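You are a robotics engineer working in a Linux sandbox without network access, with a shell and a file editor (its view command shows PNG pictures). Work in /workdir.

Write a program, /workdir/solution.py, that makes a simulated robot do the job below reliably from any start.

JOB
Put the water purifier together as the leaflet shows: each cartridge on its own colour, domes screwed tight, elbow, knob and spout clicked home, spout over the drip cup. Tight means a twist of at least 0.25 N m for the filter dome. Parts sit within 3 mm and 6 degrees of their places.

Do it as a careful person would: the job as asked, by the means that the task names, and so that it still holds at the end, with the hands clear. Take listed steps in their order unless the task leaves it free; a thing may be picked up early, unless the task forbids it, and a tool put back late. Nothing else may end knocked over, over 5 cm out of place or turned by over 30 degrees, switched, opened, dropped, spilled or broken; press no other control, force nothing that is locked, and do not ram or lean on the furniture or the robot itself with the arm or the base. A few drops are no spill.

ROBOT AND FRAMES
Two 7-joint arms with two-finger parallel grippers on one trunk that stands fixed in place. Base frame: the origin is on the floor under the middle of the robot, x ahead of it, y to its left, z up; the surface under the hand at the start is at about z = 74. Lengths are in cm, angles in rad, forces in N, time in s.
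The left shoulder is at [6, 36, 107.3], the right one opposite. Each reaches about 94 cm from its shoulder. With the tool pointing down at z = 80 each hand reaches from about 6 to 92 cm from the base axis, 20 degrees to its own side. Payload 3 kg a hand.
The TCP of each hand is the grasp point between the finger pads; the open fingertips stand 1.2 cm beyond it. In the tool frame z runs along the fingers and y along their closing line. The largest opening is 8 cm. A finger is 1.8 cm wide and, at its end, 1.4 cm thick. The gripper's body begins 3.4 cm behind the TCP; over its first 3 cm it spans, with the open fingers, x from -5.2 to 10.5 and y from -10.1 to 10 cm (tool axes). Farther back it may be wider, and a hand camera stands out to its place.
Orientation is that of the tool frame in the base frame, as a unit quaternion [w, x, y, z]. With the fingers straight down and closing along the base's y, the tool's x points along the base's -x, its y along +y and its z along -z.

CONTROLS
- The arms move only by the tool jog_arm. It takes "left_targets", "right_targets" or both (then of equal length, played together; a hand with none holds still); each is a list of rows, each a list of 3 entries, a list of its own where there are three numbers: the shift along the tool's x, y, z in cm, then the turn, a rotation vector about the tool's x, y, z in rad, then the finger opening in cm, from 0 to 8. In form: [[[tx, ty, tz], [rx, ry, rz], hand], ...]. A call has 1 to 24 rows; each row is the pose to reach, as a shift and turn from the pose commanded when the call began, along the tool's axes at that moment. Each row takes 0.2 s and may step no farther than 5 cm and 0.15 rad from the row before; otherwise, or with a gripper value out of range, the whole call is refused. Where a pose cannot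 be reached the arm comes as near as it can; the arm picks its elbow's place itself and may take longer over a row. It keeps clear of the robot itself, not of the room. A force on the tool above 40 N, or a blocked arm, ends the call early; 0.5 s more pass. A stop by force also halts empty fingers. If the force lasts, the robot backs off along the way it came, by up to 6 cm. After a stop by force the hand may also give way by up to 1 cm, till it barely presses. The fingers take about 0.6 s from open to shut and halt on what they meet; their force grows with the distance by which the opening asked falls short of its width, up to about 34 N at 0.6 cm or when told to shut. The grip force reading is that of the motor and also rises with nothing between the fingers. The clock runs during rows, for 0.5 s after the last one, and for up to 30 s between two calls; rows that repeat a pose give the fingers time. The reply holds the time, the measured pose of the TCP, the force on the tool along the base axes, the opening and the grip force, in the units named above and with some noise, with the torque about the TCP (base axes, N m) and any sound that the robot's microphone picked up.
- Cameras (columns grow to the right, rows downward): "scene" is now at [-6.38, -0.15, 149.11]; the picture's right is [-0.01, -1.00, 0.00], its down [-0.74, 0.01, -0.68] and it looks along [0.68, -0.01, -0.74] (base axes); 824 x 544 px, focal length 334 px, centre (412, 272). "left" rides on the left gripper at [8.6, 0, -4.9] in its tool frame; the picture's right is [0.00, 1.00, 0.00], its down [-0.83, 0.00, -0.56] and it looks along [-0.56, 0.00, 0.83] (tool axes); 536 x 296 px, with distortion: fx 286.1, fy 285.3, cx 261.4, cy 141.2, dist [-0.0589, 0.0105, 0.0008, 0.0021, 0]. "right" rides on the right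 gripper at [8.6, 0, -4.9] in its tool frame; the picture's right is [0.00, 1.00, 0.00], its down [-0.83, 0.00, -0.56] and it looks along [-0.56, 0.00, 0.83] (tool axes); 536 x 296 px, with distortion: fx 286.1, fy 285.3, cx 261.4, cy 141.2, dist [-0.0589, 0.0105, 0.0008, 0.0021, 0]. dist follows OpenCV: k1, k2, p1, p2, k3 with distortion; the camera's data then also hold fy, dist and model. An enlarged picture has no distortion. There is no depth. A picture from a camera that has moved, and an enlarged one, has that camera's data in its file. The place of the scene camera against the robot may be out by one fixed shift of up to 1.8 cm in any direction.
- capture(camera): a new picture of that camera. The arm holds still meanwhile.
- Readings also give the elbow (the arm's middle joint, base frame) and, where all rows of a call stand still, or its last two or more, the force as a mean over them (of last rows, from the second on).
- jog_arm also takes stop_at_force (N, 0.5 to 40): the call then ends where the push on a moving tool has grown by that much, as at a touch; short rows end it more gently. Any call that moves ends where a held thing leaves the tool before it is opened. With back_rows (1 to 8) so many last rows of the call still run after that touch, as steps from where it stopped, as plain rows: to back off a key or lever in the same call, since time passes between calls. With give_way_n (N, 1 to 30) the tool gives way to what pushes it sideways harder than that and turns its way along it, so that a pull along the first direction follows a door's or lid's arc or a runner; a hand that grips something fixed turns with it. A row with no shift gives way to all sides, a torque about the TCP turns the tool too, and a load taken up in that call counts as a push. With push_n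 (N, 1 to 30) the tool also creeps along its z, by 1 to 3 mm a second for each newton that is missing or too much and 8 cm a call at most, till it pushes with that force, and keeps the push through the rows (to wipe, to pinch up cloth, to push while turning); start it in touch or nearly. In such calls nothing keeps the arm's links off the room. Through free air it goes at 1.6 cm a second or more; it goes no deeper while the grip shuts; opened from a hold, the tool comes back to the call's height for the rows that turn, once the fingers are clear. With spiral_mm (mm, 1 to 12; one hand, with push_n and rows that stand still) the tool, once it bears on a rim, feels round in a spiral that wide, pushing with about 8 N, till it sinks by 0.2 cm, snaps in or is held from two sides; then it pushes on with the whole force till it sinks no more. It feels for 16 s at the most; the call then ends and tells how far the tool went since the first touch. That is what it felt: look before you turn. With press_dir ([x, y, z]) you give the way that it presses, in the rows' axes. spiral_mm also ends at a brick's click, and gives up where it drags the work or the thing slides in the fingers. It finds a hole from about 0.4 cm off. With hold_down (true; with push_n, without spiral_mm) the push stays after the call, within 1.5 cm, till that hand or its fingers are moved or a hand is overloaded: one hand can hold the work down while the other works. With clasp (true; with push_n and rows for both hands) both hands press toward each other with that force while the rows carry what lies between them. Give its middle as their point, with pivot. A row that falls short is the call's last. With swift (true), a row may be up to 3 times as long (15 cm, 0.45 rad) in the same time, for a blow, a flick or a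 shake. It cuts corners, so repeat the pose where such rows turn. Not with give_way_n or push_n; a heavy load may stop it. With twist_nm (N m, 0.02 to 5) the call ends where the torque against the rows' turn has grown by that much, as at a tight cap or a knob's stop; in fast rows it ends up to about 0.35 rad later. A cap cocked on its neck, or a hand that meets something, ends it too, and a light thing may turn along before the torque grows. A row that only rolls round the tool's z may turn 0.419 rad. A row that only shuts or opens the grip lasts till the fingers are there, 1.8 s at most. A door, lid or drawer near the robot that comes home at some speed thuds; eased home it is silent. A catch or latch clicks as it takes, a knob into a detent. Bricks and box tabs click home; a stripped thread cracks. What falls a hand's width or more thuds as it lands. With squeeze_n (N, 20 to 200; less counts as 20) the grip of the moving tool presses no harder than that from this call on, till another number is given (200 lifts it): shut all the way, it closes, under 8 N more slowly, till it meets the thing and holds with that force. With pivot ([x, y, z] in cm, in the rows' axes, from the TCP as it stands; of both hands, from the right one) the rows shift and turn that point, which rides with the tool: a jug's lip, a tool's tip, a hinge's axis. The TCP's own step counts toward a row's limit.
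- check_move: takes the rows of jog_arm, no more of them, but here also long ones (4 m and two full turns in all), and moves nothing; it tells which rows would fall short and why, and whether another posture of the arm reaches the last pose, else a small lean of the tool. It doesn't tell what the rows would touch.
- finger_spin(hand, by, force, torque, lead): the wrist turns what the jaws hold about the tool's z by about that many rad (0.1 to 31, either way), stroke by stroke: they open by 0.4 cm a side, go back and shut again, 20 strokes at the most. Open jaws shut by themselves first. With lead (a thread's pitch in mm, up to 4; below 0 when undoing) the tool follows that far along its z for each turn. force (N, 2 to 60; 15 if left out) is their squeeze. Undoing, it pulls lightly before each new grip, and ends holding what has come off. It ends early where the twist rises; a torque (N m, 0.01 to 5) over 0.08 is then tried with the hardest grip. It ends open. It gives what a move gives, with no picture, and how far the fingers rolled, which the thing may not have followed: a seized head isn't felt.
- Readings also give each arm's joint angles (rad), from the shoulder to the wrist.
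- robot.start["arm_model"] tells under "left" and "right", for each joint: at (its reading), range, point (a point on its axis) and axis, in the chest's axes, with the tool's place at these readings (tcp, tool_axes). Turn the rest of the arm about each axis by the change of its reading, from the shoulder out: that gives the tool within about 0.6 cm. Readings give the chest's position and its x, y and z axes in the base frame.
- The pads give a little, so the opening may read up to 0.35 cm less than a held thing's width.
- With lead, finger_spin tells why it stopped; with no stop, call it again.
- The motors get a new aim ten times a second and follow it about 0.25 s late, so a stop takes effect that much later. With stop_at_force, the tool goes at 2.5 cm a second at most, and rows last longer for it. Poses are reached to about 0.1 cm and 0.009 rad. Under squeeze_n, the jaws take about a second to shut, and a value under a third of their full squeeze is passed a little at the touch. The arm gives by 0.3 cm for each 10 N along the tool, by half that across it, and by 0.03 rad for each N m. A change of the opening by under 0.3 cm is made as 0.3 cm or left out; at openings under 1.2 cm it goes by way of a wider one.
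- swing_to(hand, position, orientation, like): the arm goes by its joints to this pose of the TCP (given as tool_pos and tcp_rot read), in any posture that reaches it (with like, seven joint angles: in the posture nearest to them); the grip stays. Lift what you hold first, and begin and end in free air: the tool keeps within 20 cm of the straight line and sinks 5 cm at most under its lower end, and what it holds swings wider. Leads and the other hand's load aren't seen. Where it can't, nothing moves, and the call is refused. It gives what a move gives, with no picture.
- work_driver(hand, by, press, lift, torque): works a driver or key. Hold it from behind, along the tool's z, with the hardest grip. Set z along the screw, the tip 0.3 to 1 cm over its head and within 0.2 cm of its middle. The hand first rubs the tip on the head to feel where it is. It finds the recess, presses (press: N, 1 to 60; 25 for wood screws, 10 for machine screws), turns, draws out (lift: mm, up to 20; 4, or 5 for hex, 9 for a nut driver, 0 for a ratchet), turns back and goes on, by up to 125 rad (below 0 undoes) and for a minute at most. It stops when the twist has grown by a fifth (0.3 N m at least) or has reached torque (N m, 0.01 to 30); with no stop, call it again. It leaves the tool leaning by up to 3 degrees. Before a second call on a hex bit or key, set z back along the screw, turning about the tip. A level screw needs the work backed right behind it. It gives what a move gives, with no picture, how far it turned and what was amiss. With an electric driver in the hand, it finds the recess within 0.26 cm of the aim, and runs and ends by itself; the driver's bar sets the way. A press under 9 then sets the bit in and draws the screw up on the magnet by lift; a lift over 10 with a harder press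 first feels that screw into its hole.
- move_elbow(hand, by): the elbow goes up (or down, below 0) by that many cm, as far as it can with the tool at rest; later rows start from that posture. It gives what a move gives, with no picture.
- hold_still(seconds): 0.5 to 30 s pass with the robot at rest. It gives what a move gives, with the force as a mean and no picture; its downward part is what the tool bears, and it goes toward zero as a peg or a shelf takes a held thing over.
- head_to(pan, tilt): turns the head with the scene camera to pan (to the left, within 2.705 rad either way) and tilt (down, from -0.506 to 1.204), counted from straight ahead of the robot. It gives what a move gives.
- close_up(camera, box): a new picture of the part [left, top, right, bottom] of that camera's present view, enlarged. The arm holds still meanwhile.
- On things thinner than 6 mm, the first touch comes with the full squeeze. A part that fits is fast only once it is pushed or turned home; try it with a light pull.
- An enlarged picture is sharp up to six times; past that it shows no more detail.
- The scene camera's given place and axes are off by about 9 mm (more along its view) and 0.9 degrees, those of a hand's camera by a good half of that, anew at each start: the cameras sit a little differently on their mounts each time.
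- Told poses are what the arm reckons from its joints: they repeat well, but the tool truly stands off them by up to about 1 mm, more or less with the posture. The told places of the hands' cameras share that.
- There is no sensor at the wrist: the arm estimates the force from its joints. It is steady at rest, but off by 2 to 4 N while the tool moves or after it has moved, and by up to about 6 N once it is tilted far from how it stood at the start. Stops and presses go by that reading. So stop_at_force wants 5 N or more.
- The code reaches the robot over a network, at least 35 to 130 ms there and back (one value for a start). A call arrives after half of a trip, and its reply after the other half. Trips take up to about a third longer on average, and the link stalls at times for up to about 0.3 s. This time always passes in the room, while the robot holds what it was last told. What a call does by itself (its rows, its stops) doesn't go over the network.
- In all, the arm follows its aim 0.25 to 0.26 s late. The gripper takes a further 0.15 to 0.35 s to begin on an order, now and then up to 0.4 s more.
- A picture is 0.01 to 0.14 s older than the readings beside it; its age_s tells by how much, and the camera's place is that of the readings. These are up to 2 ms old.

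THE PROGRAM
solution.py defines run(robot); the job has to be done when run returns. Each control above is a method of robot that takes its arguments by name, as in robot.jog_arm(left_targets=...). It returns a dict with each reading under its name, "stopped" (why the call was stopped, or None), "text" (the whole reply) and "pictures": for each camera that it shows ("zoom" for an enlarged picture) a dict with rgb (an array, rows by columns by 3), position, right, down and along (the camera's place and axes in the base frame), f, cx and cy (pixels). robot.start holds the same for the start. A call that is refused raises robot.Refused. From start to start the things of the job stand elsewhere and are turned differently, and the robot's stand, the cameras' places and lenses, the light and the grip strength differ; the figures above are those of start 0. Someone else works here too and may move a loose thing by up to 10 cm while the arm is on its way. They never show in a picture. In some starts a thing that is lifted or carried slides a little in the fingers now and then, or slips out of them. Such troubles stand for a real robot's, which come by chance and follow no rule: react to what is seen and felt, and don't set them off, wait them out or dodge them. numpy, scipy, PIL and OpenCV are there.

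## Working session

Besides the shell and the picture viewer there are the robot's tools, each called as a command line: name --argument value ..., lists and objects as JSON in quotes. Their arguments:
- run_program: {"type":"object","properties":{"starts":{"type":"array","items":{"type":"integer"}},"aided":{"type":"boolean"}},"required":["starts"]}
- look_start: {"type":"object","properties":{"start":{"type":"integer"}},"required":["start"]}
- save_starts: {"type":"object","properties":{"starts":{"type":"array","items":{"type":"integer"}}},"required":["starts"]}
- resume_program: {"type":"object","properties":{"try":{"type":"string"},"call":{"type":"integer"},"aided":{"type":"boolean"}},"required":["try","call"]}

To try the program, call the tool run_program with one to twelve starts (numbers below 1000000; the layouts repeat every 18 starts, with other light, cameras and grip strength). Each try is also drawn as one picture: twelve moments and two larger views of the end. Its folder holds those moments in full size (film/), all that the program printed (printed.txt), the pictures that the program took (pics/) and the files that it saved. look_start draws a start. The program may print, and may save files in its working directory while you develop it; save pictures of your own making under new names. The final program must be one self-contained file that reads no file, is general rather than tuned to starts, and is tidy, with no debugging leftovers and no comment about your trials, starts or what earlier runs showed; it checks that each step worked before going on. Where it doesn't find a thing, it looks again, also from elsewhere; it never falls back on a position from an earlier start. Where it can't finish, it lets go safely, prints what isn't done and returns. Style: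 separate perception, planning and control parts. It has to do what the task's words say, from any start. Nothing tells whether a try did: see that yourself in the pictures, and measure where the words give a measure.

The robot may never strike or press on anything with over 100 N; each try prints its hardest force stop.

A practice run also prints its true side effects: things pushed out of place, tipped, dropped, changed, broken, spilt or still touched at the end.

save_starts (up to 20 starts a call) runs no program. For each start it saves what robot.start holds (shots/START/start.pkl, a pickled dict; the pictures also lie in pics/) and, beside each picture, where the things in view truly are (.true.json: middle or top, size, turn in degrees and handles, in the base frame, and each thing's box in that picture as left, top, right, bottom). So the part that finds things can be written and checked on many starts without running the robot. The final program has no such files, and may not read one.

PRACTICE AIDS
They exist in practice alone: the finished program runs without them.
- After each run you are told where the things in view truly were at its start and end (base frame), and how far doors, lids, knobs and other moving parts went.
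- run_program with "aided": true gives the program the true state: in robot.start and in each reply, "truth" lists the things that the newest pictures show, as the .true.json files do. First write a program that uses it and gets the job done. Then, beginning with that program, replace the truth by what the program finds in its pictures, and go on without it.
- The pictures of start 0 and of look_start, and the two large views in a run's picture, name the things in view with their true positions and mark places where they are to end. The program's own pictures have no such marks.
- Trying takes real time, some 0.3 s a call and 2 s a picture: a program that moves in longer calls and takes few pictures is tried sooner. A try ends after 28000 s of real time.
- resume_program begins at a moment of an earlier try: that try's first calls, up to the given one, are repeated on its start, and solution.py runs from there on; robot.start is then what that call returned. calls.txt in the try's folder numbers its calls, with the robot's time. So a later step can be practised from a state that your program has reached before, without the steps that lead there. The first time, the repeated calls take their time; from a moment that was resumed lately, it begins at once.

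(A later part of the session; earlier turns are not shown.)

View /workdir/runs/047_start206/film.png

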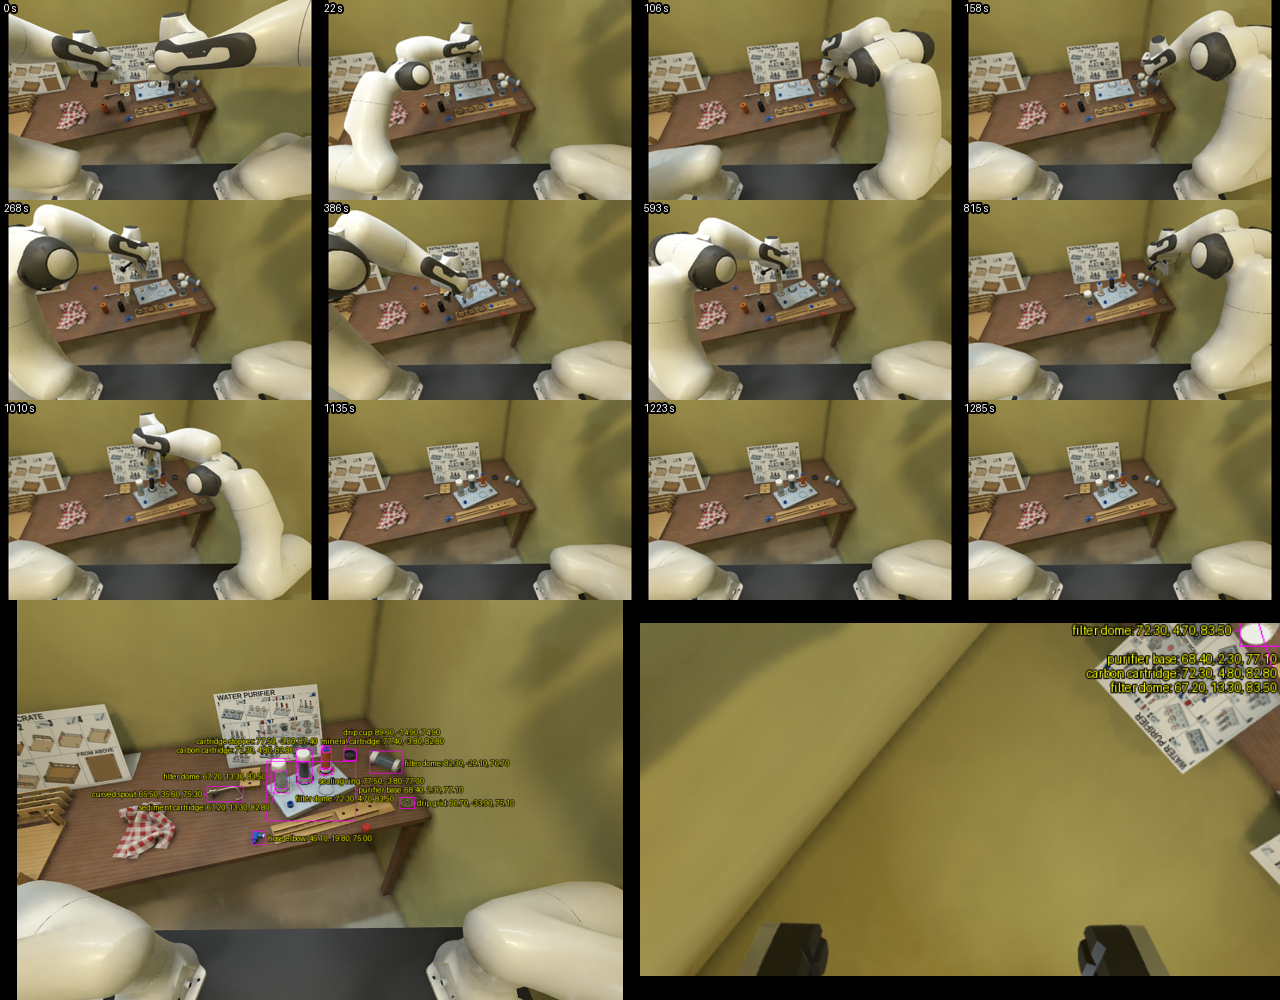

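View /workdir/runs/047_start209/film.png

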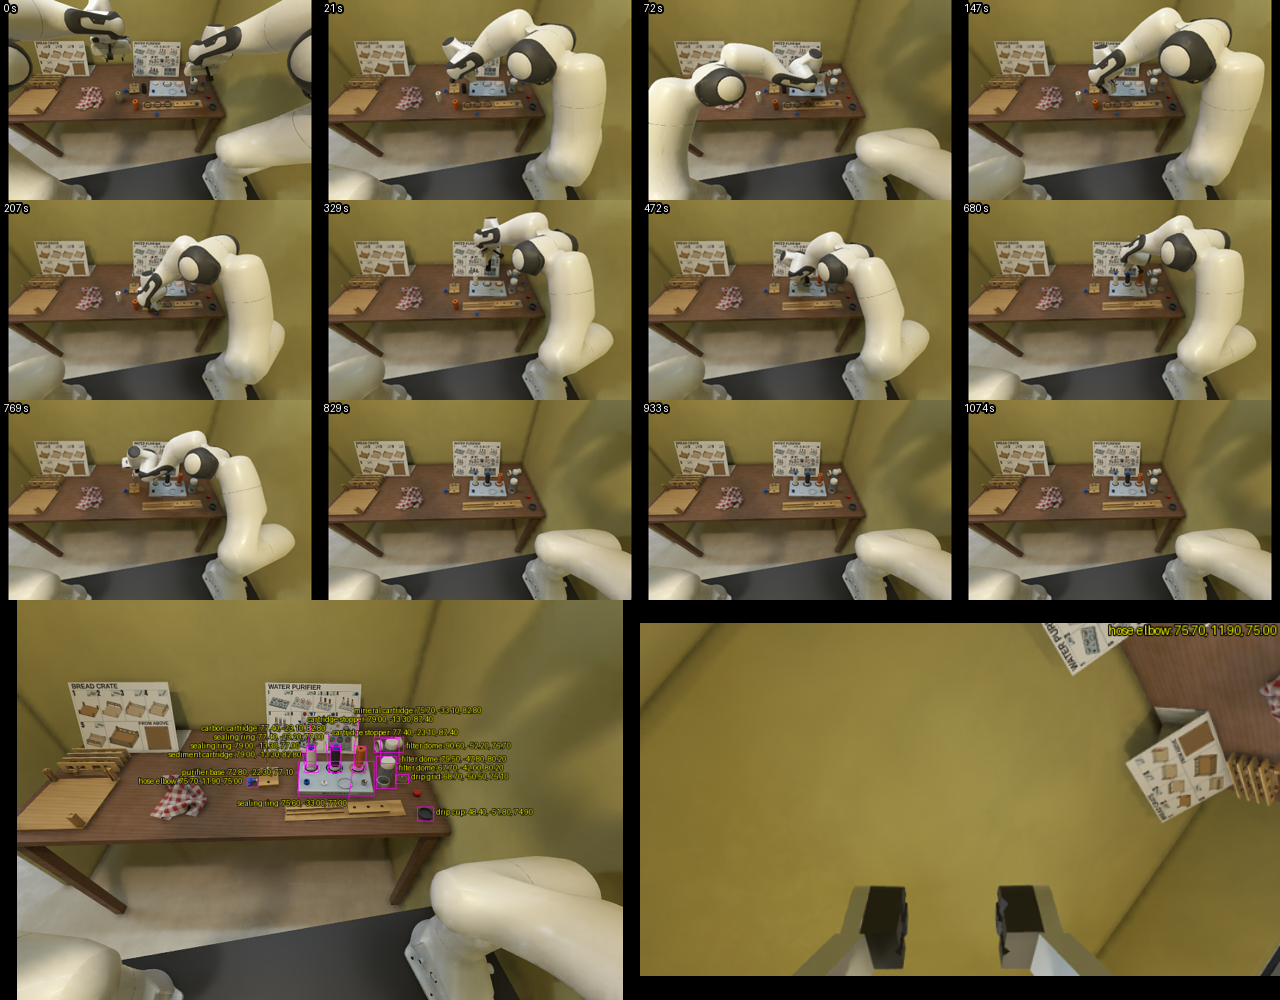

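```bash
cd /workdir; cat src/h_plan.py
```

```text
# ======================================================================================
# Planning: grips, regrips, viewpoints and ways through the air
# ======================================================================================

FAR = 6.0                  # a gap beyond which nothing matters
HEADROOM = 3.5             # kept over the tallest part, and from the walls, between two jobs
STEEPEST = np.radians(68)  # how far a hand may lean
PARKED = np.array([0.0, -0.9, 0.0, 1.9, 0.0, 1.1, -0.8])
MAST = cylinder(8.0, 0, 165, pose((-10, 0, 0)))
FINGERS = 2 * len(FINGER_BALLS)

# A visit of a hand to a part: the part's pose, the tool's pose, and the posture there.
Visit = namedtuple("Visit", "hand grip part tool posture cost")
# A place for a part: its pose when it is let go, its pose after that, what it sits in, and how deep.
Berth = namedtuple("Berth", "release rest seat depth cost", defaults=[None, 0.0, 0.0])
# What a hand holds, and that part's pose in the tool's frame.
Load = namedtuple("Load", "thing grip frame")
# A move of a thing from a visit to a berth, and the skill that makes it.
Move = namedtuple("Move", "cost thing visit berth skill", defaults=["carry"])
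FARTHEST = 78.5            # from a shoulder, for a hand that brings a dome straight down
RUN_UP = 0.8               # how far from a part the fingertips start to shove it
STROKE = 3.2               # how far the fingertips go at a time as they roll a part


class Setback(Exception):
    """A step did not go as planned."""


def gaps(centres, radii, solids):
    """How far each ball is from the nearest of the solids."""
    nearest = np.full(centres.shape[:-1], FAR + np.max(radii))
    if nearest.size:
        flat = centres.reshape(-1, 3)
        low, high = flat.min(0), flat.max(0)
        for solid in solids:
            extent = np.abs(solid.frame[:3, :3]) @ solid.half + solid.radius + FAR / 2 + np.max(radii)
            if np.all(solid.frame[:3, 3] + extent > low) and np.all(solid.frame[:3, 3] - extent < high):
                nearest = np.minimum(nearest, distances(solid, centres))
    return np.minimum(nearest - radii, FAR)


def raised(frames, heights):
    return pose(np.multiply.outer(heights, EZ)) @ frames


def backed(tools, lengths):
    return tools @ pose(np.multiply.outer(-np.asarray(lengths), EZ))


def effort(postures, others):
    return norm((postures - others) * JOINT_WEIGHTS)


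def other_hand(hand):
    return HANDS[1 - HANDS.index(hand)]


def paced(frames, stride, twist=0.125):
    """Evenly spaced poses along a way, none farther from the one before than the stride and the twist."""
    errors = pose_errors(frames[1:], frames[:-1])
    marks = np.r_[0, np.cumsum(np.maximum(100 * norm(errors[:, :3]) / stride, norm(errors[:, 3:]) / twist) + 1e-6)]
    places = np.interp(np.linspace(0, marks[-1], int(marks[-1]) + 2)[1:], marks, np.arange(len(frames)))
    legs = np.minimum(places.astype(int), len(frames) - 2)
    return np.array([blend(frames[leg], frames[leg + 1], [place - leg])[0] for leg, place in zip(legs, places)])


class Planner:
    """Chooses where the hands go. It reads the world and the robot's state, and moves nothing."""

    def __init__(self, world, state):
        self.world, self.state, self.arms = world, state, state.arms
        self.failed = []           # poses of the tool that are not worth a second try

    def among(self, things, clutter=()):
        """A planner for the table with only these things on it, and with more clutter."""
        other = copy.copy(self)
        other.world = copy.copy(self.world)
        other.world.things, other.world.clutter = list(things), self.world.clutter + list(clutter)
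        return other

    # ---- Clearance ----

    def swept_balls(self, hand):
        """The balls round the open gripper and what it holds, in the tool's frame."""
        load, balls = self.state.loads[hand], gripper_balls(8.0)
        if load is None:
            return np.vstack([balls, gripper_balls(0.0)[:FINGERS]])
        hull = apply(load.frame, load.thing.kind.shape.hull)
        return np.vstack([gripper_balls(load.grip.width), np.column_stack([hull, np.zeros(len(hull))])])

    def held_things(self):
        return [load.thing for load in self.state.loads.values() if load]

    def robot_solids(self, hand, other_posture):
        return [MAST] + self.arms[other_hand(hand)].body(other_posture, 8.0)

    def arm_gap(self, hand, postures, obstacles, other_posture=PARKED):
        """The arm's least gap to the obstacles and to the rest of the robot, less what it must keep."""
        arm = self.arms[hand]
        centres, radii = arm.ball_centres(postures), arm.balls[:, 3] + np.where(arm.links < 5, 2.5, 1.2)
        return np.min([gaps(centres[..., which, :], radii[which] + doubt, solids).min(-1) for which, doubt, solids in
                       ((arm.links > 0, self.world.doubt, obstacles + [self.world.table_top()]),
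                        (arm.links > 0, 0.0, self.robot_solids(hand, other_posture)),
                        (arm.links > 2, -1.5, arm.column))], 0)

    def air_gap(self, hand, postures, alone=False):
        """How much room the arm and its load have to spare above the parts; alone, with the other arm parked."""
        world, balls = self.world, self.swept_balls(hand)
        other = PARKED if alone else self.state.posture(other_hand(hand))
        room = world.tall_obstacles() + [world.slab(*self.held_things())]
        centres, radii = apply(self.arms[hand].tool(postures), balls[:, :3]), balls[:, 3] + 2.0
        return np.min([gaps(centres, radii + world.doubt, room).min(-1), self.arm_gap(hand, postures, room, other),
                       gaps(centres, radii, self.robot_solids(hand, other) + self.arms[hand].column).min(-1)], 0)

    def aloft(self, tools, balls):
        """The tool's poses raised over the parts, and then drawn away from the walls."""
        lowest = (apply(tools, balls[..., :3])[..., 2] - balls[..., 3]).min(-1)
        above = raised(tools, np.maximum(self.world.ceiling(*self.held_things()) + HEADROOM - lowest, 0))
        wall_gap = gaps(apply(above, balls[..., :3]), balls[..., 3], self.world.tall_obstacles()).min(-1)
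        away = np.multiply.outer(np.maximum(HEADROOM - wall_gap, 0), self.world.table[:3, :3] @ (-1, 1, 0))
        return above, pose(away) @ above

    def way_down(self, hand, visit):
        """The poses from the air down to a visit."""
        start = visit.tool if self.state.loads[hand] else backed(visit.tool, visit.grip.back)
        above, entry = self.aloft(start, self.swept_balls(hand))
        return np.array([entry, above, start, visit.tool])

    def can_follow(self, hand, way, posture, *without):
        postures, arrives = self.arms[hand].follow(paced(way, 4.0), posture)
        return bool(arrives and self.arms[hand].freedom(postures).min() > 0.05
                    and self.arm_gap(hand, postures, self.world.obstacles(*without)).min() > -0.7)

    def roll_range(self, hand, tool):
        """The angles, less than half a turn apart, between which the hand can roll about the z of a pose nearby."""
        arm, balls, obstacles = self.arms[hand], gripper_balls(8.0)[FINGERS:], self.world.obstacles(*self.held_things())
        tools = tool @ spin(np.outer(np.arange(1, 31) / 10, (-1, 1)))
        postures = arm.follow(tools, np.tile(self.state.posture(hand), (2, 1)))[0]
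        free = ((arm.freedom(postures) > 0.08) & (self.arm_gap(hand, postures, obstacles) > 0)
                & (gaps(apply(tools, balls[:, :3]), balls[:, 3], obstacles).min(-1) > 0.5))
        back, ahead = np.maximum(np.logical_and.accumulate(free).sum(0) / 10, 0.25)
        back = min(back, max(1.5, 3.0 - ahead))
        return -back, min(ahead, 3.0 - back)

    # ---- Visits ----

    def hand_costs(self, thing, parts, tools, grips):
        """What it costs that the open hand comes down to the tool's poses; endless where it would touch something."""
        kind, balls = thing.kind, gripper_balls(np.array([grip.opening for grip in grips]))
        starts = backed(tools, [grip.back for grip in grips])
        ways = np.concatenate([tools[None], raised(starts, np.array([[0.6], [2.0], [4.5], [8.0]]))])
        centres, radii = apply(ways, balls[..., :3]), balls[0, :, 3]
        gap = gaps(centres, radii, self.world.solids(thing) + self.world.clutter).min(0)
        wall_gap = (gaps(centres[::4], radii, self.world.walls).min(2) + [[0.4], [-0.3]]).min(0)  # the last bit is felt
        finger_gap, hand_gap = gap[:, :FINGERS].min(1) + kind.slack, np.minimum(gap[:, FINGERS:].min(1), wall_gap)
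        own_gap = gaps(apply(inverse(parts) @ ways, balls[..., :3]), radii, kind.shape.solids).min((0, 2))
        unchecked = kind is RING or thing in self.held_things()
        costs = 1.5 * ramp(finger_gap, 0.8, 0.1) + 1.5 * ramp(hand_gap, 2.5, 0.5)
        costs += 1.2 * (1 + tools[:, 2, 2]) + 1.5 * np.abs(tools[:, 2, 1])
        for failure in self.failed:
            costs += np.interp(norm(pose_errors(tools, failure) * (30, 30, 30, 1, 1, 1)),
                               (0.1, 0.2, 0.6, 0.8), (5, 2, 2, 0))
        return np.where((finger_gap > 0.1) & (hand_gap > 0.5) & ((own_gap > 0.1) | unchecked), costs, np.inf)

    def arm_costs(self, hand, thing, parts, tools, grips):
        """For each swivel and pose of the tool a posture and its cost, which is endless if it cannot be had."""
        arm, hull = self.arms[hand], thing.kind.shape.hull
        postures, arrives = arm.postures_for(tools)
        costs, good = np.full(arrives.shape, np.inf), np.nonzero(arrives & (arm.freedom(postures) > 0.08))
        if len(good[0]):
            tools, parts = tools[good[1]], parts[good[1]]
            lift = np.maximum(self.world.ceiling(thing) + HEADROOM - apply(parts, hull)[..., 2].min(1), 0)
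            way, rises = arm.follow(raised(tools, np.outer([0, 0.33, 0.67, 1], lift)), postures[good])
            starts = backed(tools, np.array([grip.back for grip in grips])[good[1]])
            rises &= arm.solve(starts, postures[good], 5)[1]
            gap, freedom = self.arm_gap(hand, way, self.world.obstacles(thing)).min(0), arm.freedom(way).min(0)
            jumpy = effort(way[1:], way[:-1]).max(0)
            cost = 0.35 * effort(way[0], EASY_POSTURE) + ramp(gap, 3, 0) + 1.5 * ramp(freedom, 0.4, 0.08) + 0.6 * jumpy
            costs[good] = np.where(rises & (gap > 0) & (freedom > 0.08) & (jumpy < 1.0), cost, np.inf)
        return postures, costs

    def visits(self, thing, frames, grips, hands=HANDS, every=1):
        """For each pose of the part, the visits that can be made to it with the grips."""
        parts = frames[:, None] @ thing.kind.symmetries[::every]
        tools = parts[:, :, None] @ np.array([grip.frame for grip in grips])
        balls = gripper_balls(np.array([grip.opening for grip in grips]))
        floor_gap = (np.einsum("fsgk,gbk->fsgb", tools[..., 2, :3], balls[..., :3]) - balls[..., 3]
                     + tools[..., 2, 3:] - TABLE_Z)
        node, spun, which = np.nonzero((-tools[..., 2, 2] > np.cos(STEEPEST)) & (floor_gap[..., FINGERS:].min(-1) > 0.5)
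                                       & (floor_gap.min(-1) + thing.kind.slack > 0.05))
        found = [[] for _ in frames]
        for start in range(0, len(node), 400):
            some = np.s_[start:start + 400]
            rows = [node[some], parts[node[some], spun[some]], tools[node[some], spun[some], which[some]], which[some]]
            costs = self.hand_costs(thing, rows[1], rows[2], [grips[index] for index in rows[3]])
            nodes, poses, places, indices, costs = (row[np.isfinite(costs)] for row in (*rows, costs))
            for hand in hands if len(nodes) else ():
                postures, more = self.arm_costs(hand, thing, poses, places, [grips[index] for index in indices])
                for row in np.nonzero(np.isfinite(more.min(0)))[0]:
                    swivel, chosen = more[:, row].argmin(), grips[indices[row]]
                    found[nodes[row]].append(Visit(hand, chosen, poses[row], places[row], postures[swivel, row],
                                                   costs[row] + more[swivel, row] + chosen.cost))
        return found

    def picks(self, thing):
        """The visits by which a part can be taken; round ones are tried square to the wall or to the table."""
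        frame = thing.pose
        if thing.kind.shape.fold > 1:
            level = self.world.walls[0].frame[:3, 0] if abs(frame[2, 2]) > 0.97 else np.cross(frame[:3, 2], EZ)
            frame = frame @ spin(np.arctan2(level @ frame[:3, 1], level @ frame[:3, 0]))
        return self.visits(thing, frame[None], thing.kind.grips)[0]

    def lifts(self, thing):
        return [Move(pick.cost, thing, pick, None) for pick in self.picks(thing)]

    def footprint(self, move):
        """Low discs on the table that cover where the part lies and where the arm comes down to it."""
        balls = self.arms[move.visit.hand].body(move.visit.posture, 8.0)
        balls = balls + [ball(move.thing.centre, move.thing.kind.shape.size + 3)]
        return [cylinder(each.radius + 2, 0, 1.5, pose((*each.frame[:2, 3], TABLE_Z))) for each in balls
                if each.frame[2, 3] - each.radius < TABLE_Z + DOME_HEIGHT + 4
                and each.radius > 1.5 and not each.half[2]]

    # ---- Drawing things over the table ----

    def hauls(self, base):
        """The moves that draw the base nearer, if a neck lies too far out for a hand that points straight down."""
        spans = [min(((arm.shoulder - (base.pose @ neck)[:3, 3]) * (1, 1, 0) for arm in self.arms.values()), key=norm)
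                 for neck in NECKS]
        span = max(spans, key=norm)
        frame = pose(unit(span) * min(norm(span) - FARTHEST + 1.0, 3.5)) @ base.pose
        others = np.vstack([thing.hull for thing in self.world.things if thing is not base])
        if norm(span) < FARTHEST or gaps(others, 0.0, carried(frame, BASE.shape.solids)).min() < 0.3:
            return []
        starts, ends = self.visits(base, np.array([base.pose, frame]), BASE.grips)
        cost, visit = self.best_pair(starts, ends)
        return [Move(cost, base, visit, Berth(frame, frame), "haul")] if np.isfinite(cost) else []

    def free_shifts(self, thing):
        """Shifts of the part by direction and length, and which of them it can make."""
        obstacles = self.world.obstacles(thing)
        across = unit(np.cross(thing.pose[:3, 2], EZ)) if thing.rolls else self.world.table[:3, 0]
        ways = apply(spin(np.arange(0, 12, 3 if thing.rolls else 1) * np.pi / 6), across)
        shifts = ways[:, None] * np.array([1.5, 3, 4.5, 6, 8, 10, 13, 16])[:8 if thing.rolls else 6, None]
        room = gaps(apply(pose(shifts), thing.hull), 0.0, obstacles).min(-1)
        least = min(0.3, gaps(thing.hull, 0.0, obstacles).min() - 0.1)
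        return shifts, np.logical_and.accumulate((room > least) & (self.world.inset(thing.centre + shifts) > 3), 1)

    def ways_out(self, thing):
< truncated lines 250-296 >
..., thing):
        """Short shoves away from what stands round the part, for when no better place for it is known."""
        shifts, free = self.free_shifts(thing)
        shifts = shifts[np.arange(len(shifts)), free[:, 1].astype(int)][free[:, 0]]
        room = gaps(thing.centre + 4 * EZ + 2 * shifts, 0.0, self.world.obstacles(thing))
        return [move for shift, gap in zip(shifts, room) for move in self.shoves(thing, shift, FAR - gap - norm(shift))]

    def wipes(self, ring, neck):
        """The moves that wipe a ring off the top of the neck on which it hangs, so that it falls round it."""
        way = unit((neck - apply(ring.pose, 2 * EZ)) * (1, 1, 0))
        tools = self.tiptoes(neck + 1.75 * way + (RING_WALL + 0.5) * EZ)
        shift = (norm((neck - ring.centre)[:2]) + 0.6) * way
        return self.slides(ring, tools, [SHUT] * len(tools), shift, 0.0, "stroke")

    def pinches(self, thing, tools):
        """The poses shifted along their closing lines till the part is in the middle, and the grips round it."""
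        points = apply(inverse(tools), thing.hull)
        near = np.abs(points[..., 0]) < np.abs(points[..., 0]).min(1, keepdims=True) + 2.2
        low, high = np.where(near, points[..., 1], np.inf).min(1), np.where(near, points[..., 1], -np.inf).max(1)
        grips = [SHUT._replace(width=width, opening=min(width + 1.3, 8.0), back=2.0) for width in high - low]
        return tools @ pose(np.outer((low + high) / 2, EY)), grips

    def slides(self, thing, tools, grips, shift, cost, skill):
        """For each hand the best move that begins at one of the tool's poses and shifts the part so."""
        parts, onward, moves = np.tile(thing.pose, (len(tools), 1, 1)), pose(shift), []
        costs = cost + sum(weight * self.hand_costs(thing, gone @ parts, gone @ tools, grips)
                           for gone, weight in ((np.eye(4), 1.0), (pose(shift / 2), 0.1), (onward, 0.4)))
        lowest = (apply(tools, HAND_BALLS[:, :3])[..., 2] - HAND_BALLS[:, 3]).min(1)
        costs[lowest < TABLE_Z + (1.0 if thing.rolls else 0.3)] = np.inf
        some = np.nonzero(np.isfinite(costs))[0]
        for hand in HANDS if len(some) else ():
            postures, more = self.arm_costs(hand, thing, parts[some], tools[some], [grips[index] for index in some])
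            more += costs[some] + np.where(self.arms[hand].solve(onward @ tools[some], postures, 5)[1], 0, np.inf)
            best = np.unravel_index(more.argmin(), more.shape)
            visit = Visit(hand, grips[some[best[1]]], thing.pose, tools[some[best[1]]], postures[best], more[best])
            moves.append(Move(visit.cost, thing, visit, Berth(onward @ thing.pose, onward @ thing.pose), skill))
        return [move for move in moves if np.isfinite(move.cost)]

    # ---- Where to put a part down on its way ----

    def free_spots(self, thing, crews, size, later=None, count=4):
        """Places on the table, well apart, with room for that size and within easy reach of one hand of each crew."""
        world = self.world
        spots = world.table_points(2.0, 3 + size)
        obstacles = world.obstacles(thing) + (later.world.obstacles(thing) if later else [])
        room, tall = (np.min([distances(solid, spots + height * EZ) for solid in obstacles], 0) for height in (1, 7))
        reach = np.max([np.min([norm(spots[:, :2] - self.arms[hand].shoulder[:2]) for hand in crew], 0)
                        for crew in crews], 0)
        worth = (np.minimum(room, size + 5) + 0.5 * np.minimum(tall, 14) + 0.5 * np.minimum(world.inset(spots), 22)
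                 - 0.2 * np.maximum(np.abs(reach - 55) - 10, 0) - 0.04 * norm(spots - thing.centre)
                 - 0.06 * norm(spots - world.the(BASE).centre) - 6 * (reach > FARTHEST))
        worth[(room < min(size, 3.0) + 1.5) | (reach > FARTHEST + 8)] = -np.inf
        chosen = []
        while len(chosen) < count and np.isfinite(worth.max()):
            chosen.append(spots[worth.argmax()])
            worth[norm(spots - chosen[-1]) < 14] = -np.inf
        return chosen

    def berths(self, thing, crews, every_rest, later=None):
        """Places where the part can wait for a new grip: upright ones, or in every way that it can rest."""
        kind, world, berths = thing.kind, self.world, []
        rests = [(rest, rest) for rest in kind.rests if every_rest != (rest[2, 2] > 0.999)] + kind.flops * every_rest
        size = kind.shape.size if every_rest else min(kind.shape.size, 3.0)
        for rank, spot in enumerate(self.free_spots(thing, crews, size, later)):
            cost = 0.15 * rank + 0.5 * every_rest + 4 * ramp(world.inset(spot), 22, 8)  # parts may roll off the edge
            for release, rest in rests:
                for frame in pose(spot) @ kind.headings(rest, np.pi / 4):
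                    hull = apply(frame @ rest, kind.shape.hull)
                    if gaps(hull, 0.0, world.obstacles(thing)).min() > 1.5:
                        berths.append(Berth(frame @ release, frame @ rest, None, 0.0, cost))
        for holder, hole in world.holes() if kind.plug and not every_rest else ():
            if gaps(hole[:3, 3] + EZ, 0.0, world.solids(thing, holder)) > 2.6:
                for frame in hole @ spin(np.arange(18) * np.pi / 9):
                    if gaps(apply(frame, kind.shape.hull), 0.0, world.obstacles(thing, holder)).min() > 0.6:
                        berths.append(Berth(frame, frame, holder, 1.2, 0.5))
        return berths

    def makeshifts(self, hand):
        """Places on the table for the load as it hangs in the hand, whether or not it can rest so."""
        load, balls = self.state.loads[hand], self.swept_balls(hand)
        frame = load.thing.kind.grounded(pose(axes=(self.state.tool(hand) @ load.frame)[:3, :3]))
        lift = max(-np.min(apply(frame @ inverse(load.frame), balls[:, :3])[:, 2] - balls[:, 3]) + 0.6, 0)
        return [Berth(raised(place, lift), place)
                for spot in self.free_spots(load.thing, [[hand]], load.thing.kind.shape.size)
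                for place in pose(spot) @ spin(np.arange(8) * np.pi / 4) @ frame]

    # ---- Transfers ----

    def cheapest(self, visits, grips):
        """The least cost of the visits, for each hand and grip."""
        table, index = np.full((len(HANDS), len(grips)), np.inf), {id(grip): at for at, grip in enumerate(grips)}
        for visit in visits:
            cell = HANDS.index(visit.hand), index[id(visit.grip)]
            table[cell] = min(table[cell], visit.cost)
        return table

    def best_pair(self, picks, places):
        """The pick that goes best with one of the places."""
        def total(pick):
            fitting = [place for place in places if place.hand == pick.hand and place.grip is pick.grip]
            onward = min((place.cost + 0.3 * effort(place.posture, pick.posture) for place in fitting), default=np.inf)
            there = effort(pick.posture, self.state.posture(pick.hand))
            return pick.cost + onward + 0.25 * there + 0.5 * (pick.hand != self.state.busy_hand)
        return min(((total(pick), pick) for pick in picks), key=lambda pair: pair[0], default=(np.inf, None))

    def transfer(self, thing, goal, later=None):
        """The next move on the cheapest way to the goal, with the cost of the whole way; None if there is none.

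        Given a planner for a later time, the part is only put where it can be taken from then.
        """
        grips, extra, picks = thing.kind.grips, 3.0, self.picks(thing)
        ends = self.visits(thing, goal.release[None], [grip for grip in grips if grip.final])[0]
        (cost, pick), berth = self.best_pair(picks, [] if later else ends), goal
        berths, places, takes = [], [], []
        for every_rest in (False, True):
            if cost < 9 + 6 * every_rest or not picks or not ends:
                break
            more = self.berths(thing, [{visit.hand for visit in visits} for visits in (picks, ends)], every_rest, later)
            if not more:
                continue
            arriving = self.visits(thing, np.array([each.release for each in more]), grips, every=2)
            berths, places = berths + more, places + arriving
            takes += [found if np.allclose(each.rest, each.release) and not later
                      else (later or self).visits(thing, each.rest[None], grips, every=2)[0]
                      for each, found in zip(more, arriving)]
            put, take = (np.array([self.cheapest(found, grips) for found in each]) for each in (places, takes))
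            put += np.array([each.cost + extra for each in berths])[:, None, None]
            onward = self.cheapest(ends, grips)
            for _ in range(3):
                to_go = (take + onward).min((1, 2))
                onward = np.minimum(onward, (put + to_go[:, None, None]).min(0))
            totals = (self.cheapest(picks, grips) + put).min((1, 2)) + to_go
            for index in np.argsort(totals)[:6]:
                first, visit = self.best_pair(picks, places[index])
                total = first + berths[index].cost + extra + to_go[index]
                if total < cost:
                    cost, pick, berth = total, visit, berths[index]
        return Move(cost, thing, pick, berth) if np.isfinite(cost) else None

    def placing(self, hand, berths):
        """The best visit by which the hand can leave its load at one of the berths, and that berth."""
        thing, grip, frame = self.state.loads[hand]
        planned = inverse(grip.frame)
        slid = pose_errors(unspun(frame, planned) if thing.kind.shape.fold > 1 else frame, planned)
        nearly = norm(slid * (100, 100, 100, 5, 5, 5)) < 0.8
        for held in [grip._replace(frame=inverse(frame))] + [grip] * int(nearly):
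            found = self.visits(thing, np.array([berth.release for berth in berths]), [held], [hand])
            choices = [(visit.cost + berth.cost + 0.3 * effort(visit.posture, self.state.posture(hand)), visit, berth)
                       for berth, visits in zip(berths, found) for visit in visits]
            if choices:
                return min(choices, key=lambda choice: choice[0])[1:]
        return None, None

    # ---- Viewpoints ----

    def viewpoint(self, hand, points, distance, earlier=(), then=None, seen_thing=None, apart=0.6):
        """A posture from which the hand's camera sees the points, from another side than the earlier views."""
        arm, world, target, now = self.arms[hand], self.world, points.mean(0), self.state.posture(hand)
        leans = spin(np.radians([0, -20, 20, 40]), EY)
        turns = (spin(np.arange(12) * np.pi / 6)[:, None] @ leans @ DOWN).reshape(-1, 4, 4)
        turns = np.concatenate([turns, pose(axes=arm.tool(np.array([now, now if then is None else then]))[:, :3, :3])])
        offsets = [(0, 0, 1), (-0.45, 0, 1), (0.45, 0, 1), (0, -0.25, 1)][:4 if norm(points - target).max() < 8 else 1]
        rays = ((turns @ CAMERA_MOUNT)[:, None, :3, :3] @ unit(offsets)[..., None]).reshape(-1, 3)
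        turns, balls = np.repeat(turns, len(offsets), 0), self.swept_balls(hand)
        tools = pose(target - apply(turns, CAMERA_MOUNT[:3, 3])) @ turns
        lowest = (apply(tools, balls[:, :3])[..., 2] - balls[:, 3]).min(1)
        far = np.maximum(distance, (world.ceiling() + HEADROOM + world.doubt - lowest) / np.maximum(-rays[:, 2], 0.3))
        tools, eyes = pose(-far[:, None] * rays) @ tools, target - far[:, None] * rays
        lines = points + np.linspace(0.04, 0.7, 16)[:, None, None, None] * (eyes[:, None] - points)
        hidden = (gaps(lines, 0.0, world.obstacles(seen_thing)).min(0) < -0.1).mean(1)
        costs = 4 * hidden + 0.06 * (far - distance) + 2 * np.abs(-rays[:, 2] - 0.86) + 5 * (-rays[:, 2] < 0.55)
        for view in earlier:
            costs += 6 * ramp(angle_between(rays, target - view.eye), apart, 0)
        postures, arrives = (np.concatenate([first[None], rest]) for first, rest in
                             zip(arm.solve(tools, np.tile(now, (len(tools), 1))), arm.postures_for(tools)))
        costs = costs + 0.5 * effort(postures, now) + 0.2 * effort(postures, EASY_POSTURE)
        costs += 0.08 * max(norm(target[:2] - arm.shoulder[:2]) - 65, 0)
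        if then is not None:
            costs += 0.4 * effort(postures, then)
        costs[~arrives | (arm.freedom(postures) < 0.15)] = np.inf
        order = np.argsort(costs.ravel())[:np.isfinite(costs).sum()]
        candidates = postures.reshape(-1, 7)[order]
        clear = self.air_gap(hand, candidates, alone=True) > 0.5 if len(order) else np.zeros(0, bool)
        return (costs.ravel()[order][clear][0], candidates[clear][0]) if clear.any() else (np.inf, None)

    # ---- Ways through the air ----

    def route(self, hand, goal):
        """Close-set postures that lead to the goal above the parts and clear of the walls."""
        arm, start = self.arms[hand], self.state.posture(hand)
        ends, middle = np.array([start, goal]), np.array([52, arm.shoulder[1] * 0.4, 0])
        need, best = min(0.0, self.air_gap(hand, ends).min() - 0.2), (-np.inf, None)
        tools, detours = arm.tool(ends), [[]]
        for up, inward in ((5, 0.1), (10, 0.3), (18, 0.6), (28, 1.0)):
            shifts = (middle - tools[:, :3, 3]) * (inward, inward, 0) + up * EZ
            eased = arm.follow(pose(np.multiply.outer([0.33, 0.67, 1], shifts)) @ tools, ends)[0][-1]
            detours += [[eased.mean(0)], list(eased)]
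        detours += [[eased[0], via, eased[1]] for via in (EASY_POSTURE - (0, 0.4, 0, 0, 0, 0, 0), PARKED)] + [[PARKED]]
        for detour in detours:
            corners = [start, *detour, goal]
            postures = np.vstack([start] + [np.linspace(a, b, int(np.abs(b - a).max() / 0.06) + 2)[1:]
                                            for a, b in zip(corners, corners[1:])])
            gap = self.air_gap(hand, postures).min()
            if gap >= need:
                return postures
            best = max(best, (gap, postures), key=lambda pair: pair[0])
        if best[0] < need - 1.0:
            raise Setback("no clear way through the air")
        return best[1]

    def glide(self, hand, route):
        """Poses that lead the tool along the route, straight if possible; None if the arm would not follow well."""
        arm = self.arms[hand]
        curved, need = arm.tool(route), min(0.0, self.air_gap(hand, route).min() - 0.2)
        straight = pose(np.linspace(curved[0, :3, 3], curved[-1, :3, 3], len(route)), curved[:, :3, :3])
        for way in (straight, curved):
            tools = paced(way, 4.0)
            postures, arrives = arm.follow(tools, route[0])
            steps = np.abs(np.diff(np.vstack([route[0], postures]), axis=0)).max()
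            if (arrives and steps < 0.3 and arm.freedom(postures).min() > min(0.05, arm.freedom(route[0]))
                    and np.abs(postures[-1] - route[-1]).max() < 0.9 and self.air_gap(hand, postures).min() >= need):
                return tools
        return None
```

```bash
cd /workdir; cat src/h_tactics.py src/z_dev.py; ls exp | tr '\n' ' '
```

```text
# ======================================================================================
# Planning: the leaflet's steps, and which part to move next
# ======================================================================================

# A step: the part's pose on the base when it is let go, how far it sinks after that, how deep it
# reaches into its seat, the skill that takes it home, and the step whose part is its seat, if the base is not.
Step = namedtuple("Step", "kind place sink depth fasten seat", defaults=[None])


def leaflet_steps(paint):
    cup = Step(CUP, CUP_RIM, 0, 0.5, "settle")
    return [*(Step(RING, neck, neck[2, 3] - DECK, 0.6, "settle") for neck in NECKS),
            *(Step(CARTRIDGES[paint[index]], neck, 0, 1.6, "push") for index, neck in enumerate(NECKS)),
            *(Step(STOPPER, raised(neck, CARTRIDGE_HEIGHT), 0, 1.0, "push") for neck in NECKS),
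            *(Step(DOME, neck, DOME_SINK, CARTRIDGE_HEIGHT + 1.7, "screw") for neck in NECKS),
            Step(KNOB, KNOB_STEM, 0, 1.1, "click"),
            Step(ELBOW, ELBOW_SOCKET @ spin(np.pi), 0, 1.2, "click"),
            cup, Step(GRID, raised(CUP_RIM, CUP_HEIGHT - GRID_STEP), 0, GRID_STEP, "settle", cup),
            Step(SPOUT, SPOUT_SOCKET @ spin(np.pi), 0, 1.2, "click")]


def best_of(moves):
    return min(filter(None, moves), key=lambda move: move.cost, default=None)


def dearer(move, extra):
    return move and move._replace(cost=move.cost + extra)


class Tactics:
    """Keeps to the order of the steps, and makes room where the parts lie too close for the hand."""

    def __init__(self, world, planner):
        self.world, self.planner, self.steps = world, planner, leaflet_steps(world.paint)
        self.safe = {}             # where parts lie that can wait there for their turn
        self.stuck = {}            # during which step there was no way to put a part aside

    def part_of(self, step):
        return next((part for part in self.world.parts if part.home is step), None)

    def open_steps(self):
        return [step for step in self.steps if not self.part_of(step)]

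    def loose(self, *kinds):
        return [part for part in self.world.all_of(*kinds or KIT) if not part.home]

    def astray(self, part):
        """Whether a loose part lies on the base."""
        return distances(self.world.the(BASE).solids[0], np.array([*part.centre[:2], TABLE_Z + 1])) < 0

    def lodged(self, part, place):
        """Whether a loose part stands at a place in its seat, or only a little above it."""
        offset = misplacement(part.kind.shape, part.pose, place)
        return norm(offset[:2]) < 0.4 and offset[2] < 0.6 and norm(offset[3:]) < 0.09

    def hanging(self, step, goal):
        """The loose parts of the step's kind that lie over its seat."""
        return [part for part in self.loose(step.kind) if norm(part.centre[:2] - goal.rest[:2, 3]) < 2]

    def fixed(self):
        return [thing for thing in self.world.things if thing.home or thing.kind not in KIT]

    def goal_of(self, step):
        base = self.world.the(BASE)
        release = base.pose @ step.place
        return Berth(release, raised(release, -step.sink), self.part_of(step.seat) if step.seat else base, step.depth)

    def outlook(self, part, reserved=()):
        """A planner for the time when the part's turn comes at the latest; it keeps off the reserved places."""
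        steps = self.open_steps()
        turn = max(index for index, step in enumerate(steps) if step.kind is part.kind)
        fitted = [Thing(step.kind, self.goal_of(step).rest) for step in steps[:turn]]
        margins = [solid._replace(radius=solid.radius + 0.5) for thing in fitted for solid in thing.solids]
        return self.planner.among(self.fixed() + fitted + [part], [*margins, *reserved])

    def clearing(self, part, options, pinned=(), reserved=(), stuck=()):
        """The best of a planner's options for the part, or else a move that takes a loose part out of their way."""
        kept, blockers = self.fixed() + [part, *pinned, *stuck], []
        if move := best_of(options(self.planner, part)):
            return move
        wanted = best_of(options(self.planner.among(kept), part))
        if not wanted or len(pinned) > 1:
            return None
        others = [other for other in self.loose() if other not in kept and norm(other.centre - part.centre) < 35]
        others.sort(key=lambda other: (bool(self.planner.picks(other)), -norm(other.centre - part.centre)))
        for other in others:
            move = best_of(options(self.planner.among(kept + [other]), part))
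            (kept if move else blockers).append(other)
            wanted = move or wanted
        move = best_of(self.aside(other, (*pinned, part), [*reserved, *self.planner.footprint(wanted)])
                       for other in blockers)
        if blockers and not move:
            return self.clearing(part, options, pinned, reserved, (*stuck, *blockers))
        return dearer(move, 8 * len(blockers))

    def room_for(self, part, pinned=(), reserved=()):
        """A move that helps a hand to get at the part: another part goes aside, or this one is drawn out."""
        if self.planner.picks(part):
            return None
        move = self.clearing(part, Planner.lifts, pinned, reserved)
        if move and move.cost < 30:
            return move
        return best_of([move, dearer(self.clearing(part, Planner.draws, pinned, reserved), 20)])

    def aside(self, part, pinned=(), reserved=()):
        """A move toward putting the part where it can wait for its turn."""
        later = self.outlook(part, reserved)
        for step in reversed(self.open_steps()):
            if step.kind is part.kind and (move := self.planner.transfer(part, self.goal_of(step), later)):
                return move
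        return self.room_for(part, pinned, reserved)

    def endangered(self, part):
        """Whether the growing purifier will keep the hand from the part."""
        if norm(self.safe.get(part, np.inf) - part.centre) < 0.5:
            return False
        if self.astray(part):
            return True
        later = self.outlook(part)
        if later.picks(part) or (not self.planner.among(self.fixed() + [part]).picks(part) and later.draws(part)):
            self.safe[part] = part.centre
            return False
        return True

    def next_move(self, step, goal):
        """The next move toward the step's goal; None if there is none."""
        if step.kind is RING:
            wipes = [move for ring in self.hanging(step, goal)
                     for move in self.planner.wipes(ring, goal.release[:3, 3])]
            if move := best_of(wipes) or self.clearing(self.world.the(BASE), Planner.hauls):
                return move
        for part in self.loose():
            if part.kind is not step.kind and self.stuck.get(part) is not step and self.endangered(part):
                if move := self.aside(part):
                    return move
                self.stuck[part] = step
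        for astray in (True, False):
            parts = [part for part in self.loose(step.kind) if self.astray(part) == astray]
            transfers = [self.planner.transfer(part, goal) for part in parts]
            if move := best_of(transfers) or best_of(map(self.room_for, parts)):
                return move
        return best_of(self.clearing(part, Planner.nudges)
                       for part in self.loose(step.kind) if not self.planner.picks(part))
# development logging (not part of the final program)
import pickle, time, os, json
DEVLOG = dict(t0=time.time(), pics=[], matches=[], truth=[], calls=0, quiet=False, file=None, n=0)
def say(*a):
    if DEVLOG['file'] is None: DEVLOG['file'] = open('log.txt' if os.path.basename(os.path.dirname(os.getcwd())) == 'runs' else '/tmp/devlog.txt', 'w')
    print('%4.0f' % (time.time() - DEVLOG['t0']), *a, file=DEVLOG['file'], flush=True)
def in_run(): return os.path.basename(os.path.dirname(os.getcwd())) == 'runs'
def log_call(name, a, r):
    h = a.get('hand') or ('left' if 'left_targets' in a else 'right')
    extra = ' '.join(l for l in r['text'].split('head pan, tilt')[-1].split('\n')[1:] if 'picture' not in l)[:260]
    opts = {k: v for k, v in a.items() if 'targets' not in k and k not in ('hand', 'position', 'orientation', 'like')}
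    say('   ', name[:5], h[0], len(a.get(h + '_targets', [])) or '', opts or '', r[h + '_tool_pos'], 'F', r[h + '_ft_force'], 'w', r[h + '_width'], 'M', r[h + '_moment'][2], extra)
    if r.get('truth'): DEVLOG['truth'] = r['truth']
def log_picture(p, cam, rig):
    if not in_run(): return
    DEVLOG['n'] += 1; os.makedirs('v', exist_ok=True)
    d = {k: v for k, v in p.items() if k != 'rgb'}
    d.update(jpg=cv2.imencode('.jpg', np.asarray(p['rgb']), [cv2.IMWRITE_JPEG_QUALITY, 96])[1], cam=cam, tool={h: rig.tool(h) for h in HANDS}, q={h: rig.posture(h) for h in HANDS}, width={h: rig.width(h) for h in HANDS},
             mount=rig.cameras[cam].mount_error, tone=rig.cameras[cam].table_tone, world=dump_world(DEVLOG['world']) if 'world' in DEVLOG else None)
    pickle.dump(d, open('v/%03d.pkl' % DEVLOG['n'], 'wb'))
def dump_world(W):
    return dict(things=[(t.kind.name, t.pose) for t in W.things], homes=[t.home and [s is t.home for s in DEVLOG['job'].tactics.steps].index(True) for t in W.things], table=W.table, bounds=W.table_bounds, walls=[tuple(s) for s in W.walls], clutter=[tuple(s) for s in W.clutter])
def log_match(tag, kind, m, views, ref=None):
    c = apply(m.pose, kind.shape.centre); tilt = np.degrees(np.arccos(np.clip(m.pose[2, 2], -1, 1)))
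    e = sum(evidence(kind.shape, m.pose[None], v, .1) for v in views); e = ''.join(str(min(9, int(10 * x))) for x in e[0, 0] / (e[1, 0] + 1e-9))
    s = '' if ref is None else 'moved %s' % np.round(offset_of(m.pose, ref, kind.shape.centre) * [1, 1, 1, 57, 57, 57], 2).tolist()
    say('%s #%d %s %.2f sh%.2f sn%.2f e%s %s tilt %.0f' % (tag, DEVLOG['n'], kind.name, m.score, m.share, snugness(kind.shape, m.pose, views), e, np.round(c, 2).tolist(), tilt), s)
    if not in_run() or (tag == 'find' and m.score < .28): return
    for i, v in enumerate(views[-2:]):
        uv = v.project(apply(m.pose, kind.shape.hull))[0]; c = (np.clip(uv.min(0), 0, [v.width, v.height]) + np.clip(uv.max(0), 0, [v.width, v.height])) / 2
        r = max(20, .65 * np.max(np.clip(uv.max(0), 0, [v.width, v.height]) - np.clip(uv.min(0), 0, [v.width, v.height]))); k = 150 / r
        im = cv2.warpAffine(v.rgb, np.array([[k, 0, 150 - k * c[0]], [0, k, 150 - k * c[1]]]), (300, 300))
        ed = kind.shape.outline(apply(inverse(m.pose), v.eye)); P = apply(m.pose, ed[:, :3]); uv, d = v.project(P)
        for u, ok in zip(uv, v.shows(P)):
            if np.abs(u).max() < 9000: cv2.circle(im, tuple(np.round(((u - c) * k + 150) * 4).astype(int)), 3, (0, 255, 0) if ok else (255, 0, 255), -1, cv2.LINE_AA, 2)
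        cv2.putText(im, '%s %d %.2f' % (tag, DEVLOG['n'] - len(views[-2:]) + 1 + i, m.score), (3, 292), 0, .55, (255, 255, 0), 1)
        DEVLOG['calls'] += 1; os.makedirs('m', exist_ok=True); cv2.imwrite('m/%04d_%s_%03d_%s.jpg' % (DEVLOG['calls'], tag.replace(' ', ''), DEVLOG['n'], kind.name.split()[-1]), im[..., ::-1])
def restore(rig, world, run):
    "skips the survey: world and camera calibration from an earlier run of the same start"
    import glob
    kinds = {k.name: k for k in KIT + [BASE, BOARD, BLOCK, LEAFLET]}; folder = glob.glob('/workdir/runs/%s*' % run)[0]
    d = pickle.load(open(folder + '/world.pkl', 'rb')); world.doubt = 0
    world.things = [Thing(kinds[k], T) for k, T in d['things']]; world.table = d['table']; world.table_bounds = d['bounds']
    world.walls = [Solid(*s) for s in d['walls']]; world.clutter = [Solid(*s) for s in d['clutter']]; world.paint = {0: 'white', 1: 'black', 2: 'orange'}
    for t, h in zip(world.things, d['homes']): t.home = h
    if 'cams' in d:
        for c, (m, t) in d['cams'].items(): rig.cameras[c].mount_error, rig.cameras[c].table_tone = m, t
        return
    for f in sorted(glob.glob(folder + '/v/*.pkl')):
        p = pickle.load(open(f, 'rb')); rig.cameras[p['cam']].mount_error, rig.cameras[p['cam']].table_tone = p['mount'], p['tone']
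def snapshot(job, name):
    d = dump_world(job.world); d['cams'] = {c: (k.mount_error, k.table_tone) for c, k in job.rig.cameras.items()}
    pickle.dump(d, open(name, 'wb'))
def log_plan(step, cost, thing, visit, berth, goal, skill):
    say('PLAN', step.kind.name, '|', thing.kind.name, '%.1f' % cost, visit.hand, 'grip', ([g is visit.grip for g in thing.kind.grips] + [True]).index(True), 'lean %.0f' % np.degrees(np.arccos(np.clip(-visit.tool[2, 2], -1, 1))),
        skill, 'goal' if berth is goal else (berth.rest[:3, 3].round(1).tolist(), berth.seat and berth.seat.kind.name), 'clock', DEVLOG['job'].rig.readings['clock'])
def log_setback(e):
    import traceback; say('SETBACK', e if isinstance(e, Setback) else traceback.format_exc())
def log_end(job):
    snapshot(job, 'end.pkl')
    import resource; r = resource.getrusage(resource.RUSAGE_SELF); print('%.0f s, cpu %.0f, %d MB' % (time.time() - DEVLOG['t0'], r.ru_utime, r.ru_maxrss / 1024), 'pics', DEVLOG['n'])
def revive(robot, run, n):
    "a Job with the world as it was at picture n of a run (for resume_program)"
    import glob
    folder = glob.glob('/workdir/runs/%s*' % run)[0]; S = pickle.load(open('/workdir/shots/0/start.pkl', 'rb'))
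    for k in ('arm_model', 'pictures'):
        if not robot.start.get(k) or k == 'pictures': robot.start[k] = S[k]
    job = Job(robot); restore(job.rig, job.world, run); job.tactics = Tactics(job.world, job.planner)
    d = pickle.load(open(folder + '/v/%03d.pkl' % n, 'rb'))['world']; kinds = {k.name: k for k in KIT + [BASE, BOARD, BLOCK, LEAFLET]}
    job.world.things = [Thing(kinds[k], T) for k, T in d['things']]
    for t, h in zip(job.world.things, d['homes']): t.home = None if h is None else job.tactics.steps[h]
    return job
__pycache__ again.sh all6.sh b_shape_old.py cal2.py cal_stats.py cupseat.py cupseat2.py data.py dev.py drops.py ed.py endfit.py ex.py fix.pkl g1.py ih.py ih2.py ins.py kin.py land.py land.sh land0.pkl land1.pkl land_base.txt lg.sh lt.sh m1.py m2.pkl m2.py m3.py m4.py m5.py m6.py m7.py m8.py m9.py main_drag.py main_last.py main_rel.py main_res.py main_screw.py main_settle.py main_spin.py main_spin2.py main_spin3.py main_survey.py main_tw.py main_wall.py map.py mc.py mcall.sh meas.py ms.py old p1.py p2.py pall.sh ps.py pv.py sheet.py st.py t t1.py t2.py t3.py t4.py t5.py t5s.py t6.py tones.pkl top.py unused.py v1.py v2.py v3.py v4.py v5.py v6.py v7.py v8.py v9.py w1.py w2.py w3.py w4.py w5.py w6.py wl.py world0.pkl world1.pkl world10.pkl world11.pkl world12.pkl world13.pkl world14.pkl world15.pkl world16.pkl world17.pkl world2.pkl world3.pkl world4.pkl world5.pkl world6.pkl world7.pkl world8.pkl world9.pkl wrap.py 
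```

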